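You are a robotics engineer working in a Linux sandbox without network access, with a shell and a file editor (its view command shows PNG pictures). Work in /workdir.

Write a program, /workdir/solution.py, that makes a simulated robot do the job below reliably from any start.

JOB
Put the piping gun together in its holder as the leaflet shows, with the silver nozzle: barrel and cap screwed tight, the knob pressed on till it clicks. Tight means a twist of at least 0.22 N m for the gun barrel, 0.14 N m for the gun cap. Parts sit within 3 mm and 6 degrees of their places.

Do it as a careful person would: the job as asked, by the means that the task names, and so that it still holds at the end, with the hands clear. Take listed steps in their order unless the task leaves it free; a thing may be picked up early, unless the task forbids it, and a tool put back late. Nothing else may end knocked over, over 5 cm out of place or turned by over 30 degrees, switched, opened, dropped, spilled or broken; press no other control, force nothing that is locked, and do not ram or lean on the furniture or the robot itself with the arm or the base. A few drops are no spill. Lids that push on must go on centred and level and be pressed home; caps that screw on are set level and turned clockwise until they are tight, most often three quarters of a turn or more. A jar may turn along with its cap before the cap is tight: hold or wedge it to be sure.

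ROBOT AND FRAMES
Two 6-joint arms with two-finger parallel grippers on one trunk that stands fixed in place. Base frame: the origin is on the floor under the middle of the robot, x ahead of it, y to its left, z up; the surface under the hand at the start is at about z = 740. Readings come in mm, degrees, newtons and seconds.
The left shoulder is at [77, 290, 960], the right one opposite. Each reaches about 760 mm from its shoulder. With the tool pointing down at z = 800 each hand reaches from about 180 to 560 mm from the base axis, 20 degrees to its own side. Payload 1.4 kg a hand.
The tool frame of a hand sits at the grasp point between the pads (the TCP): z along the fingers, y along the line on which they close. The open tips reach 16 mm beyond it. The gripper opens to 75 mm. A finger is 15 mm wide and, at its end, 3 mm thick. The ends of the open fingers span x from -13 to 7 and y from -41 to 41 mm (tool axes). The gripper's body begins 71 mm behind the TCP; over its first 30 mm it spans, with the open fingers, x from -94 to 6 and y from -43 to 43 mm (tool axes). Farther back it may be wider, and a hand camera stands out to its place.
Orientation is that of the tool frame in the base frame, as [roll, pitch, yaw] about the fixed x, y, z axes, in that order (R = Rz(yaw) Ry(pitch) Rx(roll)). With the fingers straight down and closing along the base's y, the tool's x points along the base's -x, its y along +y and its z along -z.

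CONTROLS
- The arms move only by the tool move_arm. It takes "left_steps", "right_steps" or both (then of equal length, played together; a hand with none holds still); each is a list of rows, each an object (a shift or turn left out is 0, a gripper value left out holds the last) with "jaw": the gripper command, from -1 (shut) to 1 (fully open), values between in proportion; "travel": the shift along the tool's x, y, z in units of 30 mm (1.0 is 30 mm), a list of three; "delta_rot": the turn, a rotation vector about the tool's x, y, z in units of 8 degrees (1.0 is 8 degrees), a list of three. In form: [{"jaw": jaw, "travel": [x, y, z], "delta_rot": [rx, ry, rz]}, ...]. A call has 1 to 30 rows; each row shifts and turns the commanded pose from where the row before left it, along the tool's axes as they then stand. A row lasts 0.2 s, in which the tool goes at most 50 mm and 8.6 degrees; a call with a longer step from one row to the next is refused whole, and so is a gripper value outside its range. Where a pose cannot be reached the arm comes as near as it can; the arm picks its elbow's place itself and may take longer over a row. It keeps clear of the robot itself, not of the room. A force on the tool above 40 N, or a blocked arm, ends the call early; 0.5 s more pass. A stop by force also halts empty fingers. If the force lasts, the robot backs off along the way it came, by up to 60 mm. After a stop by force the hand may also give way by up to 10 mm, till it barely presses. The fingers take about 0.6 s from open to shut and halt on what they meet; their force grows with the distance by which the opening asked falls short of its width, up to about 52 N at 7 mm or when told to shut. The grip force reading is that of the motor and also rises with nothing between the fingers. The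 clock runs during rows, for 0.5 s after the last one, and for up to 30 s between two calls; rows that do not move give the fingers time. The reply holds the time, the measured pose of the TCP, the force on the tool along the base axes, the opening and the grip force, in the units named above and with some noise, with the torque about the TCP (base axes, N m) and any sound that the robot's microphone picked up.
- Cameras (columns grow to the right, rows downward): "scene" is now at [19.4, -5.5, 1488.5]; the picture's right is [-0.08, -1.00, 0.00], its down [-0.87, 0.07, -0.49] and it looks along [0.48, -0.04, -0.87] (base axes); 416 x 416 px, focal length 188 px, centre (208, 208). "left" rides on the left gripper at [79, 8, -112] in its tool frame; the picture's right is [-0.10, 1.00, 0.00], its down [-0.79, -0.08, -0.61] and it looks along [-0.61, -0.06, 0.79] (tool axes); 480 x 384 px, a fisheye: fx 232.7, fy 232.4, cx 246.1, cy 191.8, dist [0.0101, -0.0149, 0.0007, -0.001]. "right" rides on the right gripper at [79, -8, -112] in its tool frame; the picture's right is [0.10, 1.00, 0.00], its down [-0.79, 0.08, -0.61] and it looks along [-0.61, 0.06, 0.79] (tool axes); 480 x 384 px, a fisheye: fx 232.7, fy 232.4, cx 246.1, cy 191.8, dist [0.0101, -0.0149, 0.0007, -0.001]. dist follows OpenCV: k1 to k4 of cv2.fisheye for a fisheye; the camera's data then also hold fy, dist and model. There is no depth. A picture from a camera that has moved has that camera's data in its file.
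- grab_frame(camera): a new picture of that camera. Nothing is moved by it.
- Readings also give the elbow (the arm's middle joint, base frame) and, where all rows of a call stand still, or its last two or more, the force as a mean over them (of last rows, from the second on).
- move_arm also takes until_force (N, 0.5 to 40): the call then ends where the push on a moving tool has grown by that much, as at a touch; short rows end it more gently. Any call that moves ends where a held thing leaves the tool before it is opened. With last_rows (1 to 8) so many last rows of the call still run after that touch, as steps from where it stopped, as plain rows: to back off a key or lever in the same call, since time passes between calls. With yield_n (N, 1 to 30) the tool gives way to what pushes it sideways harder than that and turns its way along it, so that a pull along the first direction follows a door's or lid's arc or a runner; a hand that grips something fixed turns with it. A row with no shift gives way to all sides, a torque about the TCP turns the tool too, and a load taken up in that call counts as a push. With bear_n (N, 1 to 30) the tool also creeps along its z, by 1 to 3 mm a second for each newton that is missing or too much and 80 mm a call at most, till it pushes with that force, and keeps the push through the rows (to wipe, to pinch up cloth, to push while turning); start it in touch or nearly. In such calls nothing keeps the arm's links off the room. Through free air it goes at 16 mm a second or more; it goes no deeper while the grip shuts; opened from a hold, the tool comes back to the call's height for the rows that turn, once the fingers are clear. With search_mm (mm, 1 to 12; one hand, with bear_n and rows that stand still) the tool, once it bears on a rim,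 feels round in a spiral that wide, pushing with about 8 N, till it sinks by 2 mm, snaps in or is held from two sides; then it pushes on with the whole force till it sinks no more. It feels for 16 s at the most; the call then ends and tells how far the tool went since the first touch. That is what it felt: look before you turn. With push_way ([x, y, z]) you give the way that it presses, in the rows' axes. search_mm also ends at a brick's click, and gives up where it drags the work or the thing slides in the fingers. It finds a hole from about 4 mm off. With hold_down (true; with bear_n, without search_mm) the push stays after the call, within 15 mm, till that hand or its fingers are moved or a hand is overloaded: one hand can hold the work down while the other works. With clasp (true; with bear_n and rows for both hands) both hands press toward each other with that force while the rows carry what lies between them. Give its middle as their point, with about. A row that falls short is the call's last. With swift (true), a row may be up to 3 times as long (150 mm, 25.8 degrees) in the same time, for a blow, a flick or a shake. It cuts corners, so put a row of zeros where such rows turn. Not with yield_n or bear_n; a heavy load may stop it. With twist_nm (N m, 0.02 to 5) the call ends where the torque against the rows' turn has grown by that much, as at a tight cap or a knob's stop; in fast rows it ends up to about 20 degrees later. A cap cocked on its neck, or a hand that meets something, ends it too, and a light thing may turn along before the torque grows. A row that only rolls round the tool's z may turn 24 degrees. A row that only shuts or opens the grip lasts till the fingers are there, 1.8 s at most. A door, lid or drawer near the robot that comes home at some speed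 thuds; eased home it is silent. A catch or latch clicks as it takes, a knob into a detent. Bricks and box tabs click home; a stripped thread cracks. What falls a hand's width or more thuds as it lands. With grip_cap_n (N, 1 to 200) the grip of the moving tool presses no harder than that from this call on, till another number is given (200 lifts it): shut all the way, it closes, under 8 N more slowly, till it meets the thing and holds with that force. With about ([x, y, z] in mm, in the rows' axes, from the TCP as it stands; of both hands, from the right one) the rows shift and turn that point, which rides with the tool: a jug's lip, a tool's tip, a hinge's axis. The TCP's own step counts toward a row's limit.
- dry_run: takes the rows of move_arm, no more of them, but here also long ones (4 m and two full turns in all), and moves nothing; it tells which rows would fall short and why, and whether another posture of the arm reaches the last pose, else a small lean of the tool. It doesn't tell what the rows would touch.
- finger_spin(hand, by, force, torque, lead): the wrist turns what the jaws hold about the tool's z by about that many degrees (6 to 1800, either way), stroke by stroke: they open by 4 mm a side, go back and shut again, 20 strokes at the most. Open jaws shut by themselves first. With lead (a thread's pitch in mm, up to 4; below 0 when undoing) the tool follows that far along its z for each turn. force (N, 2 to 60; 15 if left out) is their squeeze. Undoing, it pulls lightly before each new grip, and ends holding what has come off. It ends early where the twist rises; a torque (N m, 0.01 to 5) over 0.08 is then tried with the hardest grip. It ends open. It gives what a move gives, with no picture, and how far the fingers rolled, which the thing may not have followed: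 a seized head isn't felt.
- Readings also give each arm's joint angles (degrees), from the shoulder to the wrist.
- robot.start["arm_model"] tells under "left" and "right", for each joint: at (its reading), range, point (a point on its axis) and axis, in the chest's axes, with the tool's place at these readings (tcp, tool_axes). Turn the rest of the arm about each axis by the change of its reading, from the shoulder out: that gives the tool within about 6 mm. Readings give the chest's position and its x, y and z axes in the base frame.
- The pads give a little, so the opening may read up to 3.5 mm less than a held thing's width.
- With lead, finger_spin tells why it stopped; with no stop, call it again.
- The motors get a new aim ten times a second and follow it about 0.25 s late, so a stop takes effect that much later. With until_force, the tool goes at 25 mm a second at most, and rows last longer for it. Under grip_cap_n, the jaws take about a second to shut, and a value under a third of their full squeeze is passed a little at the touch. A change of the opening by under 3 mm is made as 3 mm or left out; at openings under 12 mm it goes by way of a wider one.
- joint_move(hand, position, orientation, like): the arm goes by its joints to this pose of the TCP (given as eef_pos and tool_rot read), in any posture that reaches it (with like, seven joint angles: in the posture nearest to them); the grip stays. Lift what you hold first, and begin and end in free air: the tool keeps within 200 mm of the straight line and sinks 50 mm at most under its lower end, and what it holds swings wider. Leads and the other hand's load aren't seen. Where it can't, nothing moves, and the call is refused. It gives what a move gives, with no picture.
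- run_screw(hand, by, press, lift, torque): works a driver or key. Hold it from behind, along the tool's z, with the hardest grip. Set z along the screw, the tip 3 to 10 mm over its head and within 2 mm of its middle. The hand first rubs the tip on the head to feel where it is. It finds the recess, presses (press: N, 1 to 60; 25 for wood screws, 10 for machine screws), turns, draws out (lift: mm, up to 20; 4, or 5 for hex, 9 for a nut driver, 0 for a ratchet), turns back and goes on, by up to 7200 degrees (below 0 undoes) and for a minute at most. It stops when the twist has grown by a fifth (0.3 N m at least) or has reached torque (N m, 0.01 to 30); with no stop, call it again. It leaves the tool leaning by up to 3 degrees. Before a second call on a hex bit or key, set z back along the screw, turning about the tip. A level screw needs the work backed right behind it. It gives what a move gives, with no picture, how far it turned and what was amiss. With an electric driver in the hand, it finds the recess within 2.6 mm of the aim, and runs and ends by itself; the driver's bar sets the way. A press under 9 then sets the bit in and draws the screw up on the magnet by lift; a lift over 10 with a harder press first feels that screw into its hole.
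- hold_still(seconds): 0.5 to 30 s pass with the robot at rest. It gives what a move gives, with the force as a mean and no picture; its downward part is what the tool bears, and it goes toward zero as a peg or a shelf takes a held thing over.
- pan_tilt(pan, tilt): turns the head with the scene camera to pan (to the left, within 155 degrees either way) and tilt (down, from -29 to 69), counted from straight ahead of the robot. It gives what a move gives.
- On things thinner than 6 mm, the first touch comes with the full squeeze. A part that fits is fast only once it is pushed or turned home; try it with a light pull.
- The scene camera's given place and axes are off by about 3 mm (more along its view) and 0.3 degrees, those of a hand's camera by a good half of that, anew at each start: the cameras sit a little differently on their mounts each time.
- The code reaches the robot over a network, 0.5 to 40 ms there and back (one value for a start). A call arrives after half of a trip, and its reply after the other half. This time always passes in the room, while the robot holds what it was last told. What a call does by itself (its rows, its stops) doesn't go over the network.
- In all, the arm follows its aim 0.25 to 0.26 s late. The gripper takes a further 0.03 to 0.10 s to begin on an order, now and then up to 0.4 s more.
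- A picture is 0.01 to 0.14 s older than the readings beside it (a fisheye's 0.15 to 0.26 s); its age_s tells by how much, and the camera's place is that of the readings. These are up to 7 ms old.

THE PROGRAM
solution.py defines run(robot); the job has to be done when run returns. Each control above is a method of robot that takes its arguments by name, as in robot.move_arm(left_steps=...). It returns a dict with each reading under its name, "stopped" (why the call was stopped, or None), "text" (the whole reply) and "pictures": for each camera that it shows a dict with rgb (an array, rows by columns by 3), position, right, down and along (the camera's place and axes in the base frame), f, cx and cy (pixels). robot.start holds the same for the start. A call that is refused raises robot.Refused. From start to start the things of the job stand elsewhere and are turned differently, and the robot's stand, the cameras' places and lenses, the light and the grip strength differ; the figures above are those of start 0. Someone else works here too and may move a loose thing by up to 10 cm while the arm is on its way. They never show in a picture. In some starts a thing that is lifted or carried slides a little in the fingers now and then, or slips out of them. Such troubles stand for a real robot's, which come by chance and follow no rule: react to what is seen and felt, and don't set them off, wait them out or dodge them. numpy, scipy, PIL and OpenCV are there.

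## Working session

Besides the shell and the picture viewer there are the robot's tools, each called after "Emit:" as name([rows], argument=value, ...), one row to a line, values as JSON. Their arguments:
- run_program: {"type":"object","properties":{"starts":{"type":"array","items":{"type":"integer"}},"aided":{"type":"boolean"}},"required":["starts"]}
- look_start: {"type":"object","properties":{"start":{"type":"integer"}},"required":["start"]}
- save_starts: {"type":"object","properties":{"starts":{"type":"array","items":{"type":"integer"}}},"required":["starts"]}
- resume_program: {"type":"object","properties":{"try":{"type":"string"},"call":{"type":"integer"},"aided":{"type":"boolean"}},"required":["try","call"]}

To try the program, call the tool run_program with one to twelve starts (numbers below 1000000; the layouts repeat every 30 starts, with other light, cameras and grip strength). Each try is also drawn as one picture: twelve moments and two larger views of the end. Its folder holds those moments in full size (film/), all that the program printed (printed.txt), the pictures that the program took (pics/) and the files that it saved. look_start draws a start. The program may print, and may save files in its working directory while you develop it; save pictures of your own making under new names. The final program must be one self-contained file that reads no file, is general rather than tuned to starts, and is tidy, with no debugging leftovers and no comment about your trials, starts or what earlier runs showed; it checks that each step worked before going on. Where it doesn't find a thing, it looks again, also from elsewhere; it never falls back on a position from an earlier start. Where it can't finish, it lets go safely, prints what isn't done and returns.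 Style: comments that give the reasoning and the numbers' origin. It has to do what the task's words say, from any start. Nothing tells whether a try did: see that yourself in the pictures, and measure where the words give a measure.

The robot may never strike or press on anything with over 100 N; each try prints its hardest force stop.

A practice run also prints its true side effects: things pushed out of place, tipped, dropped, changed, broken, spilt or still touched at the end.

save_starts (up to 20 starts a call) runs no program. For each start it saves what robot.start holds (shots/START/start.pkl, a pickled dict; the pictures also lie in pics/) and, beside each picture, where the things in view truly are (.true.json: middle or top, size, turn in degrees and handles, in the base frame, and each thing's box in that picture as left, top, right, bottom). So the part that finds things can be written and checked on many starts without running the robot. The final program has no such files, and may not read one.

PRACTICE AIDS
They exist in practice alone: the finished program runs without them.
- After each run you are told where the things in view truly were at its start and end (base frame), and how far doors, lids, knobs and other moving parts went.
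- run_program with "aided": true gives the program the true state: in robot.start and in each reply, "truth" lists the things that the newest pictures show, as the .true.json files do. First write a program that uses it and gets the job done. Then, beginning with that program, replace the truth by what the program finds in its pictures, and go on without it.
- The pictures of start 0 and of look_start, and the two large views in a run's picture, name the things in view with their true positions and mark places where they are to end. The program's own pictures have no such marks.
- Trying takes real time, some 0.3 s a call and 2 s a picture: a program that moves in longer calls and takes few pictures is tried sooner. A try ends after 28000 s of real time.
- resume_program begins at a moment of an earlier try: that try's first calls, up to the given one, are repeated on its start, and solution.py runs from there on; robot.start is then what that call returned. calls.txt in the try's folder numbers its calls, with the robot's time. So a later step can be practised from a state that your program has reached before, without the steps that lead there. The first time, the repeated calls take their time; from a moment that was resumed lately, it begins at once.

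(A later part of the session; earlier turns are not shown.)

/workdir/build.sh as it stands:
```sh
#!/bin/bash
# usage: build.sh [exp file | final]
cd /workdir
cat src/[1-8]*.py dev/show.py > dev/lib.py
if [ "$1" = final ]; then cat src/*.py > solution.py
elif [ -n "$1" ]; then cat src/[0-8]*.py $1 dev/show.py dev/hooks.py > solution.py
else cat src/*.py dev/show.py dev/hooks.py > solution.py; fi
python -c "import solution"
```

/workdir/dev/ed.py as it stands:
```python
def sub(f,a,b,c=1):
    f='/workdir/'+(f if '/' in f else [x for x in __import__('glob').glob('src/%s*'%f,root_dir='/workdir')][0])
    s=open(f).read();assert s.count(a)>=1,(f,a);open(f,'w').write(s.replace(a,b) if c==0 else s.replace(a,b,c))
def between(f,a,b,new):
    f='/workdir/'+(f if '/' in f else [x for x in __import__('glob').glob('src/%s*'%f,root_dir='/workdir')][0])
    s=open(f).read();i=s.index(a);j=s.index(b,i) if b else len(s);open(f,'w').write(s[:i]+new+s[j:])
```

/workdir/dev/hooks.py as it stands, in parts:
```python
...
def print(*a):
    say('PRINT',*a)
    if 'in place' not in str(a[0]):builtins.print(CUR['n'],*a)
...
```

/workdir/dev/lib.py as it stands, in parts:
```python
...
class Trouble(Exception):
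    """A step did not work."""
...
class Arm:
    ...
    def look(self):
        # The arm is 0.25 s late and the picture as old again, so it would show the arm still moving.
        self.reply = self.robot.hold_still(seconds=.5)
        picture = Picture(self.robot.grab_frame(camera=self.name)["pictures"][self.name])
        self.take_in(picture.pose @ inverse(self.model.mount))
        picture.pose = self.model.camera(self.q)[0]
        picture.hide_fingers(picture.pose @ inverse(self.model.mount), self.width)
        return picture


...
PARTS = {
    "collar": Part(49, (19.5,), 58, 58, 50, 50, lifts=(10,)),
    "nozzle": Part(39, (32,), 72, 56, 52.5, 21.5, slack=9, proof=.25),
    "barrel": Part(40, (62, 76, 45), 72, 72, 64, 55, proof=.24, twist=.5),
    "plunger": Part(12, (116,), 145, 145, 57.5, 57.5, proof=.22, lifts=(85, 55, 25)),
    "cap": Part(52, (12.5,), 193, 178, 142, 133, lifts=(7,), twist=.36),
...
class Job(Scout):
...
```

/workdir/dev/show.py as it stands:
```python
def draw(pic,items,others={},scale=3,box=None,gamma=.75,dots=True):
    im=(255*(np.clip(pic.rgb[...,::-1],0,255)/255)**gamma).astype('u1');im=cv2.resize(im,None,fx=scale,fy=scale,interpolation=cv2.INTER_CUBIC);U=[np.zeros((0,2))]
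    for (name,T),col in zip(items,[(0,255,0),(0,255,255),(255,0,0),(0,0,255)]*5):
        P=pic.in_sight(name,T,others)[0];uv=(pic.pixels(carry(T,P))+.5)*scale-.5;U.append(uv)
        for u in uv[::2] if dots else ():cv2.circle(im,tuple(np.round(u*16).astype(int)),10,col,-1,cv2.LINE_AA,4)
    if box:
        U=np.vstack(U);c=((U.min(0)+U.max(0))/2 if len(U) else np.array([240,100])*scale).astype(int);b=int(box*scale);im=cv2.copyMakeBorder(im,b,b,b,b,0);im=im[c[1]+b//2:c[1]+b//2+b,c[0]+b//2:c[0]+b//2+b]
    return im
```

```bash
cd /workdir && cat exp/drop.py; cat > src/00_head.py <<'E'
"""Puts the piping gun together in its holder, in the leaflet's order: collar, silver nozzle (tip
down), barrel (screwed tight), plunger, cap (screwed tight), green sleeve, knob (till it clicks).

The hands truly lie some millimetres and degrees from where they are read, and the parts fit within
about a millimetre. So all is measured from the holder, with the hands' own cameras:

1. The head's camera finds the holder and the loose parts by their colours and outlines.
2. Each hand looks at the holder from six sides, which calibrates its arm.
3. Each part is looked at from close by, pinched, measured in the fingers, lowered on to the gun by
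   feel, fastened where that is asked, and checked in a picture before the next one is begun.

A step that fails raises Trouble. The part is then sought afresh, wherever and however it now lies.
Lengths are in mm and angles in degrees; poses are 4 x 4 matrices, in the base frame unless told.
"""
E
cat > src/90_run.py <<'E'


def run(robot):
    job = Job(robot)
    for step in (job.assemble, job.withdraw):
        try:
            step()
        except Exception as trouble:         # whatever ends the job, the hands are to get clear
            print(f"Stopped: {trouble}.")
    left = [name for name in PARTS if name not in job.done]
    print(f"Not done: {', '.join(left)}." if left else "The piping gun is put together.")
E
PYTHONPATH=dev python - <<'E'
from ed import *
sub('50','''        self.reply = self.robot.hold_still(seconds=.5)
''','''        self.reply = self.robot.hold_still(seconds=.5)
        if any("leant on" in key for key in self.reply):
            raise Trouble("the arm leans on something")
''')
E
./build.sh; awk 'length>105{print FILENAME":"FNR": "length}' src/*.py | wc -l; awk 'length>110{print FILENAME":"FNR": "length}' src/*.py; which pyflakes pycodestyle flake8 black ruff
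```

```text
# ======== experiment: drop each part once
_put_on=Job.put_on
DROPPED=set()
def put_on_drop(s,arm):
    name=arm.holds
    if name in DROPPED:return _put_on(s,arm)
    DROPPED.add(name);rng=np.random.default_rng(int(abs(arm.q).sum()*1000))
    part=PARTS[name];tools,cost=s.approaches(arm,name,arm.held)
    if cost.min()<np.inf and rng.random()<.7:
        goal=arm.model.angles(shift(0,0,part.clear+20-part.rest)@tools[cost.argmin()])
        way=s.bench.route(arm,goal,arm.width);f=rng.uniform(.15,.7)
        arm.glide([arm.q+f*(way[0]-arm.q)])
    say('DROP',name,arm.load[:3,3].round(),'tilt',angle_between(arm.load[:3,2],Z))
    arm.play([arm.aim]*4,opening(name,6),grip_cap_n=200)
    raise Trouble('test drop of the '+name)
Job.put_on=put_on_drop


def run(robot):
    job = Job(robot)
    for step in (job.assemble, job.withdraw):
        try:
            step()
        except (Trouble, robot.Refused) as trouble:
            print(f"Stopped: {trouble}.")
    left = [name for name in PARTS if name not in job.done]
    print(f"Not done: {', '.join(left)}." if left else "The piping gun is put together.")
25
src/60_survey.py:174: 119
src/80_job.py:285: 112
src/80_job.py:328: 111
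src/80_job.py:379: 111
src/80_job.py:659: 116which: no pyflakes in (/usr/local/sbin:/usr/local/bin:/usr/sbin:/usr/bin:/sbin:/bin)
which: no pycodestyle in (/usr/local/sbin:/usr/local/bin:/usr/sbin:/usr/bin:/sbin:/bin)
which: no flake8 in (/usr/local/sbin:/usr/local/bin:/usr/sbin:/usr/bin:/sbin:/bin)
which: no black in (/usr/local/sbin:/usr/local/bin:/usr/sbin:/usr/bin:/sbin:/bin)
which: no ruff in (/usr/local/sbin:/usr/local/bin:/usr/sbin:/usr/bin:/sbin:/bin)
```

```bash
cd /workdir && ./build.sh exp/drop.py
```

```text
(no output)
```

Emit:
run_program(starts=[121,123,126,132,136,140,145,149], aided=true)

```text
start 121: the program ran to its end; ended at 1214 s after 895 calls; force stops 1, the hardest at 40 N; side effects: none; picture: runs/031_start121/film.png
truly, at the start (base frame, mm): gun collar middle [217.0, 272.0, 752.0], turned 170.0 degrees; round nozzle middle [509.0, -22.0, 757.0], turned 4.0 degrees; gun plunger middle [281.0, -94.0, 807.0], turned -115.0 degrees; dose sleeve middle [270.0, -40.0, 751.0], turned 147.0 degrees; gun barrel middle [463.0, -158.0, 760.0], turned 36.0 degrees; gun cap middle [344.0, -234.0, 749.0], turned 108.0 degrees; gun knob middle [289.0, 146.0, 752.0], turned -38.0 degrees; star nozzle middle [375.0, 204.0, 762.0], turned -90.0 degrees; nozzle block middle [375.0, 240.0, 750.0], turned -90.0 degrees; mill crank middle [290.0, 540.0, 749.0], turned 0.0 degrees; leaflet middle [697.0, 108.0, 873.0], turned -90.0 degrees; long shaft roller middle [403.0, 582.0, 770.0], turned 16.0 degrees
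truly, at the end (base frame, mm): gun collar middle [385.0, 50.0, 802.0], turned 148.0 degrees; dose sleeve middle [385.0, 50.0, 902.0], turned -60.0 degrees; gun barrel middle [385.0, 50.0, 840.0], turned 133.0 degrees; gun cap middle [385.0, 50.0, 882.0], turned 31.0 degrees; gun knob middle [384.0, 50.0, 935.0], turned 4.0 degrees; mill crank middle [290.0, 540.0, 749.0], turned 0.0 degrees; thumb nut middle [280.0, 625.0, 748.0], turned -90.0 degrees; long shaft roller middle [403.0, 582.0, 770.0], turned 16.0 degrees; thumb nut middle [280.0, 685.0, 748.0], turned -90.0 degrees; roller rest middle [445.0, 605.0, 747.0], turned -90.0 degrees; short shaft roller middle [487.0, 605.0, 770.0], turned 1.0 degrees; nozzle block middle [375.0, 240.0, 750.0], turned -90.0 degrees; star nozzle middle [375.0, 204.0, 762.0], turned -90.0 degrees
64 Trouble: test drop of the collar.
133 Trouble: test drop of the nozzle.
178 Trouble: stopped in row 1 (left hand): the force on the tool passed its limit at 40 N (the readings are from after the stop); the commanded pose is now the measured one.
207 Trouble: test drop of the barrel.
234 Trouble: stopped in row 6 (right hand): the held thing left the tool; the commanded pose is now the measured one.
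440 Trouble: test drop of the plunger.
476 Trouble: the plunger has to be taken anew.
551 Trouble: test drop of the cap.
752 Trouble: test drop of the sleeve.
821 Trouble: test drop of the knob.
895 The piping gun is put together.

start 123: the program ran to its end; ended at 1294 s after 955 calls; force stops 0; side effects: none; picture: runs/031_start123/film.png
truly, at the start (base frame, mm): gun collar middle [289.0, 327.0, 752.0], turned -89.0 degrees; round nozzle middle [257.0, -18.0, 757.0], turned -74.0 degrees; gun plunger middle [463.0, -245.0, 807.0], turned 172.0 degrees; dose sleeve middle [222.0, -92.0, 751.0], turned 59.0 degrees; gun barrel middle [529.0, 105.0, 760.0], turned 64.0 degrees; gun cap middle [402.0, -128.0, 749.0], turned -121.0 degrees; gun knob middle [280.0, 187.0, 752.0], turned 20.0 degrees; star nozzle middle [375.0, 204.0, 762.0], turned -90.0 degrees; nozzle block middle [375.0, 240.0, 750.0], turned -90.0 degrees; mill crank middle [290.0, 540.0, 749.0], turned 0.0 degrees; leaflet middle [711.0, 86.0, 873.0], turned -86.0 degrees; long shaft roller middle [403.0, 582.0, 770.0], turned 16.0 degrees
truly, at the end (base frame, mm): gun collar middle [385.0, 50.0, 802.0], turned -151.0 degrees; dose sleeve middle [385.0, 50.0, 902.0], turned 11.0 degrees; gun barrel middle [385.0, 50.0, 840.0], turned 35.0 degrees; gun cap middle [385.0, 50.0, 882.0], turned -129.0 degrees; gun knob middle [385.0, 51.0, 935.0], turned -179.0 degrees; mill crank middle [290.0, 540.0, 749.0], turned 0.0 degrees; thumb nut middle [280.0, 625.0, 748.0], turned -90.0 degrees; long shaft roller middle [403.0, 582.0, 770.0], turned 16.0 degrees; thumb nut middle [280.0, 685.0, 748.0], turned -90.0 degrees; roller rest middle [445.0, 605.0,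 747.0], turned -90.0 degrees; short shaft roller middle [487.0, 605.0, 770.0], turned 1.0 degrees; nozzle block middle [375.0, 240.0, 750.0], turned -90.0 degrees; star nozzle middle [375.0, 204.0, 762.0], turned -90.0 degrees
65 Trouble: test drop of the collar.
138 Trouble: test drop of the nozzle.
211 Trouble: test drop of the barrel.
233 Trouble: the barrel has slipped out.
234 Trouble: stopped in row 1 (left hand): the held thing left the tool; the commanded pose is now the measured one.
446 Trouble: test drop of the plunger.
485 Trouble: the plunger has to be taken anew.
566 Trouble: test drop of the cap.
766 Trouble: test drop of the sleeve.
841 Trouble: test drop of the knob.
869 Trouble: no free way for the arm.
878 Trouble: the knob has to be taken anew.
955 The piping gun is put together.

start 126: the program ran to its end; ended at 1048 s after 693 calls; force stops 0; side effects: pg plunger is still touched; picture: runs/031_start126/film.png
truly, at the start (base frame, mm): gun collar middle [259.0, 166.0, 752.0], turned -59.0 degrees; round nozzle middle [587.0, 93.0, 757.0], turned 11.0 degrees; gun plunger middle [296.0, -152.0, 807.0], turned 18.0 degrees; dose sleeve middle [408.0, -85.0, 751.0], turned -145.0 degrees; gun barrel middle [565.0, -37.0, 760.0], turned 59.0 degrees; gun cap middle [526.0, -134.0, 749.0], turned 13.0 degrees; gun knob middle [261.0, 25.0, 752.0], turned 96.0 degrees; star nozzle middle [425.0, 154.0, 762.0], turned -90.0 degrees; nozzle block middle [425.0, 190.0, 750.0], turned -90.0 degrees; mill crank middle [340.0, 490.0, 749.0], turned 0.0 degrees
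truly, at the end (base frame, mm): gun collar middle [435.0, 0.0, 802.0], turned -92.0 degrees; gun plunger middle [205.0, -481.0, 1000.0], turned -134.0 degrees; dose sleeve middle [427.0, -194.0, 751.0], turned 85.0 degrees; gun barrel middle [435.0, 0.0, 840.0], turned -134.0 degrees; gun cap middle [526.0, -131.0, 749.0], turned 13.0 degrees; gun knob middle [261.0, 25.0, 752.0], turned 96.0 degrees; thumb nut middle [330.0, 575.0, 748.0], turned -90.0 degrees; mill crank middle [340.0, 490.0, 749.0], turned 0.0 degrees; thumb nut middle [330.0, 635.0, 748.0], turned -90.0 degrees; long shaft roller middle [453.0, 532.0, 770.0], turned 16.0 degrees; roller rest middle [495.0, 555.0, 747.0], turned -90.0 degrees; short shaft roller middle [537.0, 555.0, 770.0], turned 1.0 degrees; nozzle block middle [425.0, 190.0, 750.0], turned -90.0 degrees
65 Trouble: test drop of the collar.
134 Trouble: test drop of the nozzle.
214 Trouble: test drop of the barrel.
249 Trouble: the barrel has to be taken anew.
455 Trouble: test drop of the plunger.
480 Trouble: the fingers have not got the plunger.
500 Trouble: the fingers have not got the plunger.
530 Trouble: the fingers have not got the plunger.
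554 Trouble: the fingers have not got the plunger.
582 Trouble: the fingers have not got the plunger.
609 Trouble: the fingers have not got the plunger.
630 Trouble: the fingers have not got the plunger.
660 Trouble: the fingers have not got the plunger.
692 Trouble: the fingers have not got the plunger.
692 Stopped: the plunger could not be fitted.
693 Not done: plunger, cap, sleeve, knob.

start 132: the program ran to its end; ended at 1344 s after 982 calls; force stops 0; side effects: none; picture: runs/031_start132/film.png
truly, at the start (base frame, mm): gun collar middle [298.0, 280.0, 752.0], turned -179.0 degrees; round nozzle middle [523.0, 332.0, 757.0], turned 36.0 degrees; gun plunger middle [315.0, -278.0, 807.0], turned -164.0 degrees; dose sleeve middle [484.0, -53.0, 751.0], turned -48.0 degrees; gun barrel middle [302.0, 60.0, 760.0], turned 152.0 degrees; gun cap middle [564.0, 89.0, 749.0], turned 85.0 degrees; gun knob middle [384.0, -219.0, 752.0], turned 55.0 degrees; star nozzle middle [425.0, 204.0, 762.0], turned -90.0 degrees; nozzle block middle [425.0, 240.0, 750.0], turned -90.0 degrees
truly, at the end (base frame, mm): gun collar middle [435.0, 50.0, 802.0], turned -152.0 degrees; dose sleeve middle [435.0, 50.0, 902.0], turned -35.0 degrees; gun barrel middle [435.0, 50.0, 840.0], turned 29.0 degrees; gun cap middle [435.0, 50.0, 882.0], turned 49.0 degrees; gun knob middle [434.0, 50.0, 935.0], turned -88.0 degrees; mill crank middle [340.0, 540.0, 749.0], turned 0.0 degrees; thumb nut middle [330.0, 625.0, 748.0], turned -90.0 degrees; thumb nut middle [330.0, 685.0, 748.0], turned -90.0 degrees; long shaft roller middle [453.0, 582.0, 770.0], turned 16.0 degrees; roller rest middle [495.0, 605.0, 747.0], turned -90.0 degrees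; short shaft roller middle [537.0, 605.0, 770.0], turned 1.0 degrees; nozzle block middle [425.0, 240.0, 750.0], turned -90.0 degrees; star nozzle middle [425.0, 204.0, 762.0], turned -90.0 degrees
63 Trouble: test drop of the collar.
131 Trouble: test drop of the nozzle.
200 Trouble: test drop of the barrel.
402 Trouble: test drop of the plunger.
424 Trouble: the fingers have not got the plunger.
449 Trouble: the fingers have not got the plunger.
483 Trouble: the plunger has to be taken anew.
573 Trouble: test drop of the cap.
789 Trouble: test drop of the sleeve.
861 Trouble: test drop of the knob.
904 Trouble: the knob has to be taken anew.
982 The piping gun is put together.

start 136: the program ran to its end; ended at 1338 s after 994 calls; force stops 0; side effects: none; picture: runs/031_start136/film.png
truly, at the start (base frame, mm): gun collar middle [571.0, 221.0, 752.0], turned -131.0 degrees; round nozzle middle [382.0, 175.0, 757.0], turned -63.0 degrees; gun plunger middle [663.0, 114.0, 807.0], turned 175.0 degrees; dose sleeve middle [461.0, -185.0, 751.0], turned -73.0 degrees; gun barrel middle [599.0, 382.0, 760.0], turned -143.0 degrees; gun cap middle [516.0, -58.0, 749.0], turned 26.0 degrees; gun knob middle [300.0, -84.0, 752.0], turned -160.0 degrees; star nozzle middle [475.0, 254.0, 762.0], turned -90.0 degrees; nozzle block middle [475.0, 290.0, 750.0], turned -90.0 degrees; mill crank middle [390.0, 590.0, 749.0], turned 0.0 degrees
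truly, at the end (base frame, mm): gun collar middle [485.0, 100.0, 802.0], turned -152.0 degrees; gun plunger middle [485.0, 99.0, 865.0], turned 22.0 degrees; dose sleeve middle [485.0, 100.0, 902.0], turned -57.0 degrees; gun barrel middle [485.0, 100.0, 840.0], turned 62.0 degrees; gun cap middle [485.0, 100.0, 882.0], turned 61.0 degrees; gun knob middle [485.0, 99.0, 935.0], turned -122.0 degrees; mill crank middle [390.0, 590.0, 749.0], turned 0.0 degrees; thumb nut middle [380.0, 675.0, 748.0], turned -90.0 degrees; thumb nut middle [380.0, 735.0, 748.0], turned -90.0 degrees; long shaft roller middle [503.0, 632.0, 770.0], turned 16.0 degrees; nozzle block middle [475.0, 290.0, 750.0], turned -90.0 degrees; star nozzle middle [475.0, 254.0, 762.0], turned -90.0 degrees; roller rest middle [545.0, 655.0, 747.0], turned -90.0 degrees; short shaft roller middle [587.0, 655.0, 770.0], turned 1.0 degrees
69 Trouble: test drop of the collar.
135 Trouble: test drop of the nozzle.
207 Trouble: test drop of the barrel.
419 Trouble: test drop of the plunger.
448 Trouble: the fingers have not got the plunger.
486 Trouble: the plunger has to be taken anew.
575 Trouble: test drop of the cap.
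786 Trouble: test drop of the sleeve.
861 Trouble: test drop of the knob.
906 Trouble: the knob has to be taken anew.
994 The piping gun is put together.

start 140: the program ran to its end; ended at 618 s after 357 calls; force stops 0; side effects: none; picture: runs/031_start140/film.png
truly, at the start (base frame, mm): gun collar middle [505.0, -72.0, 752.0], turned -76.0 degrees; round nozzle middle [375.0, -151.0, 757.0], turned 163.0 degrees; gun plunger middle [554.0, 8.0, 807.0], turned 157.0 degrees; dose sleeve middle [220.0, -321.0, 751.0], turned -158.0 degrees; gun barrel middle [242.0, -157.0, 760.0], turned 81.0 degrees; gun cap middle [365.0, -271.0, 749.0], turned 15.0 degrees; gun knob middle [299.0, -52.0, 752.0], turned 10.0 degrees; star nozzle middle [375.0, 104.0, 762.0], turned -90.0 degrees; nozzle block middle [375.0, 140.0, 750.0], turned -90.0 degrees
truly, at the end (base frame, mm): gun collar middle [385.0, -50.0, 802.0], turned -30.0 degrees; round nozzle middle [385.0, -49.0, 778.0], turned -48.0 degrees; gun plunger middle [554.0, 8.0, 807.0], turned 157.0 degrees; dose sleeve middle [220.0, -321.0, 751.0], turned -158.0 degrees; gun barrel middle [329.0, -64.0, 760.0], turned 179.0 degrees; gun cap middle [365.0, -271.0, 749.0], turned 15.0 degrees; gun knob middle [290.0, -46.0, 752.0], turned 6.0 degrees; thumb nut middle [280.0, 525.0, 748.0], turned -90.0 degrees; thumb nut middle [280.0, 585.0, 748.0], turned -90.0 degrees; mill crank middle [290.0, 440.0, 749.0], turned 0.0 degrees; long shaft roller middle [403.0, 482.0, 770.0], turned 16.0 degrees; roller rest middle [445.0, 505.0, 747.0], turned -90.0 degrees; short shaft roller middle [487.0, 505.0, 770.0], turned 1.0 degrees; flour drawer middle [315.0, 870.0, 761.0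], turned -90.0 degrees
64 Trouble: test drop of the collar.
127 Trouble: no hand can get a look at the nozzle.
145 Trouble: the nozzle is no longer there.
171 Trouble: test drop of the nozzle.
193 Trouble: the nozzle is no longer there.
274 Trouble: test drop of the barrel.
284 Trouble: the barrel lies where no grip takes it.
293 Trouble: the barrel lies where no grip takes it.
302 Trouble: the barrel lies where no grip takes it.
311 Trouble: the barrel lies where no grip takes it.
320 Trouble: the barrel lies where no grip takes it.
329 Trouble: the barrel lies where no grip takes it.
338 Trouble: the barrel lies where no grip takes it.
347 Trouble: the barrel lies where no grip takes it.
356 Trouble: the barrel lies where no grip takes it.
356 Stopped: the barrel could not be fitted.
357 Not done: barrel, plunger, cap, sleeve, knob.

start 145: the program ran to its end; ended at 754 s after 560 calls; force stops 1, the hardest at 44 N; side effects: none; picture: runs/031_start145/film.png
truly, at the start (base frame, mm): gun collar middle [492.0, -56.0, 752.0], turned -140.0 degrees; round nozzle middle [474.0, 21.0, 757.0], turned -180.0 degrees; gun plunger middle [274.0, -47.0, 807.0], turned -46.0 degrees; dose sleeve middle [347.0, -83.0, 751.0], turned 46.0 degrees; gun barrel middle [494.0, 290.0, 760.0], turned 154.0 degrees; gun cap middle [475.0, -253.0, 749.0], turned 12.0 degrees; gun knob middle [203.0, -34.0, 752.0], turned -46.0 degrees; star nozzle middle [375.0, 154.0, 762.0], turned -90.0 degrees; nozzle block middle [375.0, 190.0, 750.0], turned -90.0 degrees; mill crank middle [290.0, 490.0, 749.0], turned 0.0 degrees; leaflet middle [686.0, -128.0, 873.0], turned -87.0 degrees; long shaft roller middle [403.0, 532.0, 770.0], turned 16.0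 degrees; short shaft roller middle [487.0, 555.0, 770.0], turned 1.0 degrees; roller rest middle [445.0, 555.0, 747.0], turned -90.0 degrees; thumb nut middle [280.0, 575.0, 748.0], turned -90.0 degrees
truly, at the end (base frame, mm): gun collar middle [386.0, 0.0, 802.0], turned 31.0 degrees; round nozzle middle [386.0, -1.0, 799.0], turned -125.0 degrees; gun plunger middle [274.0, -47.0, 807.0], turned -46.0 degrees; gun barrel middle [494.0, 290.0, 760.0], turned 154.0 degrees; gun cap middle [475.0, -253.0, 749.0], turned 12.0 degrees; gun knob middle [203.0, -34.0, 752.0], turned -46.0 degrees; mill crank middle [290.0, 490.0, 749.0], turned 0.0 degrees; thumb nut middle [280.0, 575.0, 748.0], turned -90.0 degrees; thumb nut middle [280.0, 635.0, 748.0], turned -90.0 degrees; long shaft roller middle [403.0, 532.0, 770.0], turned 16.0 degrees; roller rest middle [445.0, 555.0, 747.0], turned -90.0 degrees; short shaft roller middle [487.0, 555.0, 770.0], turned 1.0 degrees; nozzle block middle [375.0, 190.0, 750.0], turned -90.0 degrees; star nozzle middle [375.0, 154.0, 762.0], turned -90.0 degrees
67 Trouble: test drop of the collar.
104 Trouble: the collar has to be taken anew.
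130 Trouble: stopped in row 5 (left hand): the force on the tool passed its limit at 44 N (the readings are from after the stop); the commanded pose is now the measured one.
446 Trouble: test drop of the nozzle.
500 Trouble: the nozzle does not sit on the gun.
516 Trouble: no hand can get a look at the nozzle.
522 Trouble: no hand can get a look at the nozzle.
530 Trouble: no hand can get a look at the nozzle.
536 Trouble: no hand can get a look at the nozzle.
550 Trouble: no hand can get a look at the nozzle.
556 Trouble: no hand can get a look at the nozzle.
558 Trouble: no hand can get a look at the nozzle.
560 Trouble: no hand can get a look at the nozzle.
560 Stopped: the nozzle could not be fitted.
560 Not done: nozzle, barrel, plunger, cap, sleeve, knob.

start 149: the program ran to its end; ended at 204 s after 102 calls; force stops 0; side effects: none; picture: runs/031_start149/film.png
truly, at the start (base frame, mm): gun collar middle [227.0, 260.0, 752.0], turned 168.0 degrees; round nozzle middle [269.0, 63.0, 757.0], turned 25.0 degrees; gun plunger middle [260.0, 172.0, 807.0], turned -2.0 degrees; dose sleeve middle [559.0, 140.0, 751.0], turned 56.0 degrees; gun barrel middle [457.0, 24.0, 760.0], turned -99.0 degrees; gun cap middle [448.0, -89.0, 749.0], turned 115.0 degrees; gun knob middle [519.0, -64.0, 752.0], turned -170.0 degrees; star nozzle middle [375.0, 254.0, 762.0], turned -90.0 degrees; nozzle block middle [375.0, 290.0, 750.0], turned -90.0 degrees; mill crank middle [290.0, 590.0, 749.0], turned 0.0 degrees
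truly, at the end (base frame, mm): gun collar middle [184.0, 197.0, 752.0], turned 168.0 degrees; round nozzle middle [269.0, 63.0, 757.0], turned 25.0 degrees; gun plunger middle [260.0, 172.0, 807.0], turned -2.0 degrees; gun barrel middle [457.0, 24.0, 760.0], turned -99.0 degrees; gun cap middle [448.0, -89.0, 749.0], turned 115.0 degrees; gun knob middle [519.0, -64.0, 752.0], turned -170.0 degrees; mill crank middle [290.0, 590.0, 749.0], turned 0.0 degrees; thumb nut middle [280.0, 675.0, 748.0], turned -90.0 degrees; long shaft roller middle [403.0, 632.0, 770.0], turned 16.0 degrees; thumb nut middle [280.0, 735.0, 748.0], turned -90.0 degrees; nozzle block middle [375.0, 290.0, 750.0], turned -90.0 degrees; star nozzle middle [375.0, 254.0, 762.0], turned -90.0 degrees; roller rest middle [445.0, 655.0, 747.0], turned -90.0 degrees; short shaft roller middle [487.0, 655.0, 770.0], turned 1.0 degrees
54 Trouble: the collar is no longer there.
63 Trouble: the collar lies where no grip takes it.
69 Trouble: no hand can get a look at the collar.
71 Trouble: no hand can get a look at the collar.
73 Trouble: no hand can get a look at the collar.
75 Trouble: no hand can get a look at the collar.
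80 Trouble: the collar lies where no grip takes it.
89 Trouble: the collar lies where no grip takes it.
95 Trouble: no hand can get a look at the collar.
101 Trouble: the collar lies where no grip takes it.
101 Stopped: the collar could not be fitted.
102 Not done: collar, nozzle, barrel, plunger, cap, sleeve, knob.
```

```bash
cd /workdir && ls && wc -l src/*.py && cat src/00_head.py src/10_geometry.py src/20_kinematics.py
```

```text
build.sh
dev
ev.sh
exp
kin0.py
mont.py
pics
pr.sh
runs
shots
solution.py
src
start0
v
   14 src/00_head.py
  114 src/10_geometry.py
   64 src/20_kinematics.py
  146 src/30_shapes.py
  190 src/40_camera.py
  278 src/50_arm.py
  195 src/60_survey.py
  161 src/70_bench.py
  698 src/80_job.py
   11 src/90_run.py
 1871 total
"""Puts the piping gun together in its holder, in the leaflet's order: collar, silver nozzle (tip
down), barrel (screwed tight), plunger, cap (screwed tight), green sleeve, knob (till it clicks).

The hands truly lie some millimetres and degrees from where they are read, and the parts fit within
about a millimetre. So all is measured from the holder, with the hands' own cameras:

1. The head's camera finds the holder and the loose parts by their colours and outlines.
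2. Each hand looks at the holder from six sides, which calibrates its arm.
3. Each part is looked at from close by, pinched, measured in the fingers, lowered on to the gun by
   feel, fastened where that is asked, and checked in a picture before the next one is begun.

A step that fails raises Trouble. The part is then sought afresh, wherever and however it now lies.
Lengths are in mm and angles in degrees; poses are 4 x 4 matrices, in the base frame unless told.
"""
from dataclasses import dataclass
from functools import cache, cached_property
from itertools import product

import cv2
import numpy as np
from scipy import ndimage
from scipy.sparse import csgraph
from scipy.spatial.transform import Rotation

X, Y, Z = np.eye(3)


# ---------------------------------------------------------------- rigid motions

def norm(v):
    return np.linalg.norm(v, axis=-1)


def unit(v):
    v = np.asarray(v, float)
    return v / (norm(v)[..., None] + 1e-12)


def wrap(angle, period=360):
    return (angle + period / 2) % period - period / 2


def ramp(value, low, high):
    return np.clip((value - low) / (high - low), 0, 1)


def shift(*p):
    """Pure translation(s), given as a vector or as x, y, z."""
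    p = np.asarray(p[0] if len(p) == 1 else p, float)
    T = np.tile(np.eye(4), p.shape[:-1] + (1, 1))
    T[..., :3, 3] = p
    return T


def turn(axis, angle):
    """Rotation(s) about the coordinate axis 0, 1 or 2."""
    a = np.radians(angle)
    T = np.tile(np.eye(4), np.shape(a) + (1, 1))
    i, j = (axis + 1) % 3, (axis + 2) % 3
    T[..., i, i] = T[..., j, j] = np.cos(a)
    T[..., j, i], T[..., i, j] = np.sin(a), -np.sin(a)
    return T


def frame(R, p=(0, 0, 0)):
    T = np.eye(4)
    T[:3, :3], T[:3, 3] = R, p
    return T


def inverse(T):
    out = np.array(T)
    out[..., :3, :3] = np.swapaxes(T[..., :3, :3], -1, -2)
    out[..., :3, 3] = -(T[..., :3, :3] * T[..., :3, 3:]).sum(-2)
    return out


def carry(T, points):
    """Points, given in the frame(s) T, in the outer frame."""
    points = np.asarray(points, float)
    if T.ndim > 2 and points.ndim > 1:
        return points @ np.swapaxes(T[..., :3, :3], -1, -2) + T[..., None, :3, 3]
    return (points @ T[:3, :3].T if T.ndim == 2 else T[..., :3, :3] @ points) + T[..., :3, 3]


def motion(x):
    """The motion with the shift x[:3] and the rotation vector x[3:]."""
    return frame(cv2.Rodrigues(np.radians(np.asarray(x[3:], float)))[0], x[:3])


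def amounts(T):
    """The inverse of motion()."""
    return np.r_[T[:3, 3], Rotation.from_matrix(T[:3, :3]).as_rotvec(degrees=True)]


def adjoint(T):
    """Takes a small motion from the frame T into the outer frame."""
    A = np.zeros((6, 6))
    A[:3, :3] = A[3:, 3:] = T[:3, :3]
    A[:3, 3:] = np.radians(np.cross(T[:3, 3], T[:3, :3].T).T)
    return A


def swing(a, b):
    """The least rotation that takes the direction a to the direction b."""
    c = np.cross(a, b)
    return motion(np.r_[0, 0, 0, unit(c) * np.degrees(np.arctan2(norm(c), np.dot(a, b)))])


def angle_between(a, b):
    return np.degrees(np.arccos(np.clip((unit(a) * unit(b)).sum(-1), -1, 1)))


def heading(v):
    return np.degrees(np.arctan2(v[..., 1], v[..., 0]))


def spread(*deviations):
    return np.diag(np.square(np.array(deviations, float)))


def ranked(options):
    """Options (merit, ...), the best first."""
    return sorted(options, key=lambda option: -option[0])


def best(options):
    return ranked(options)[0]


# ---------------------------------------------------------------- kinematics
# Lengths and ranges are those of robot.start["arm_model"]; its third joint is locked and left out.

SIDE = {"left": 1, "right": -1}
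SHOULDER = np.array([60., 300., 960.])
OUTSET, UPPER_ARM, FOREARM, WRIST, HAND = 20, 264, (245, 0, 60), 74, (-44, 0, -166.3)
LOWEST = np.array([-148, -88, 30, -88, 2, -118.])    # elbow: 30, short of the stretched arm at 14
HIGHEST = np.array([173, 118, 175, 88, 178, 118.])
DOWN = turn(1, 180)                                  # tool with its fingers down, closing along y


def links(side, q):
    """The frames behind the six joints, and the tool's frame."""
    q = np.moveaxis(np.asarray(q, float), -1, 0)
    steps = (shift(SHOULDER * [1, side, 1]) @ turn(2, -side * q[0]),
             shift(OUTSET, 0, 0) @ turn(1, q[1]),
             shift(0, 0, UPPER_ARM) @ turn(1, q[2] - 90),
             shift(FOREARM) @ turn(1, q[3] - 90),
             shift(0, 0, -WRIST) @ turn(0, side * (q[4] - 90)),
             turn(2, side * q[5]),
             shift(HAND) @ DOWN)
    frames = [steps[0]]
    for step in steps[1:]:
        frames.append(frames[-1] @ step)
    return frames


def forward(side, q):
    return links(side, q)[-1]


def jacobian(side, q, point):
    """Shift of the point (mm) and turn of the tool (degrees) for one degree of each joint."""
    frames = links(side, q)[:6]
    axes = np.stack([F[..., :3, k] * s for F, k, s in
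                     zip(frames, (2, 1, 1, 1, 0, 2), (-side, 1, 1, 1, side, side))], -1)
    levers = np.stack([point - F[..., :3, 3] for F in frames], -1)
    return np.concatenate([np.radians(np.cross(axes, levers, axis=-2)), axes], -2)


def joint_angles(side, T):
    """Joint angles for the tool pose(s) T, elbow up; NaN where the arm is too short."""
    T = T @ DOWN @ shift(-np.array(HAND))
    w = T[..., :3, 3] - SHOULDER * [1, side, 1]
    azimuth = heading(w)
    R = turn(2, -azimuth) @ T
    pitch = np.arctan2(R[..., 0, 2], R[..., 2, 2])
    x = np.hypot(w[..., 0], w[..., 1]) + WRIST * np.sin(pitch) - OUTSET
    z = w[..., 2] + WRIST * np.cos(pitch)
    a, b, c = UPPER_ARM, norm(FOREARM), np.hypot(x, z)
    with np.errstate(invalid="ignore"):
        lean = 90 - np.degrees(np.arctan2(z, x) + np.arccos((a * a + c * c - b * b) / (2 * a * c)))
        elbow = 180 - np.degrees(np.arccos((a * a + b * b - c * c) / (2 * a * b))
                                 - np.arctan2(FOREARM[2], FOREARM[0]))
    return np.stack([-side * azimuth, lean, elbow, wrap(np.degrees(pitch) + 180 - lean - elbow),
                     90 - side * np.degrees(np.arcsin(np.clip(R[..., 1, 2], -1, 1))),
                     side * np.degrees(np.arctan2(R[..., 1, 0], R[..., 1, 1]))], -1)


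def joint_room(q):
    """Degrees left to the nearest joint limit."""
    return np.nan_to_num(np.minimum(q - LOWEST, HIGHEST - q).min(-1), nan=-99)
```

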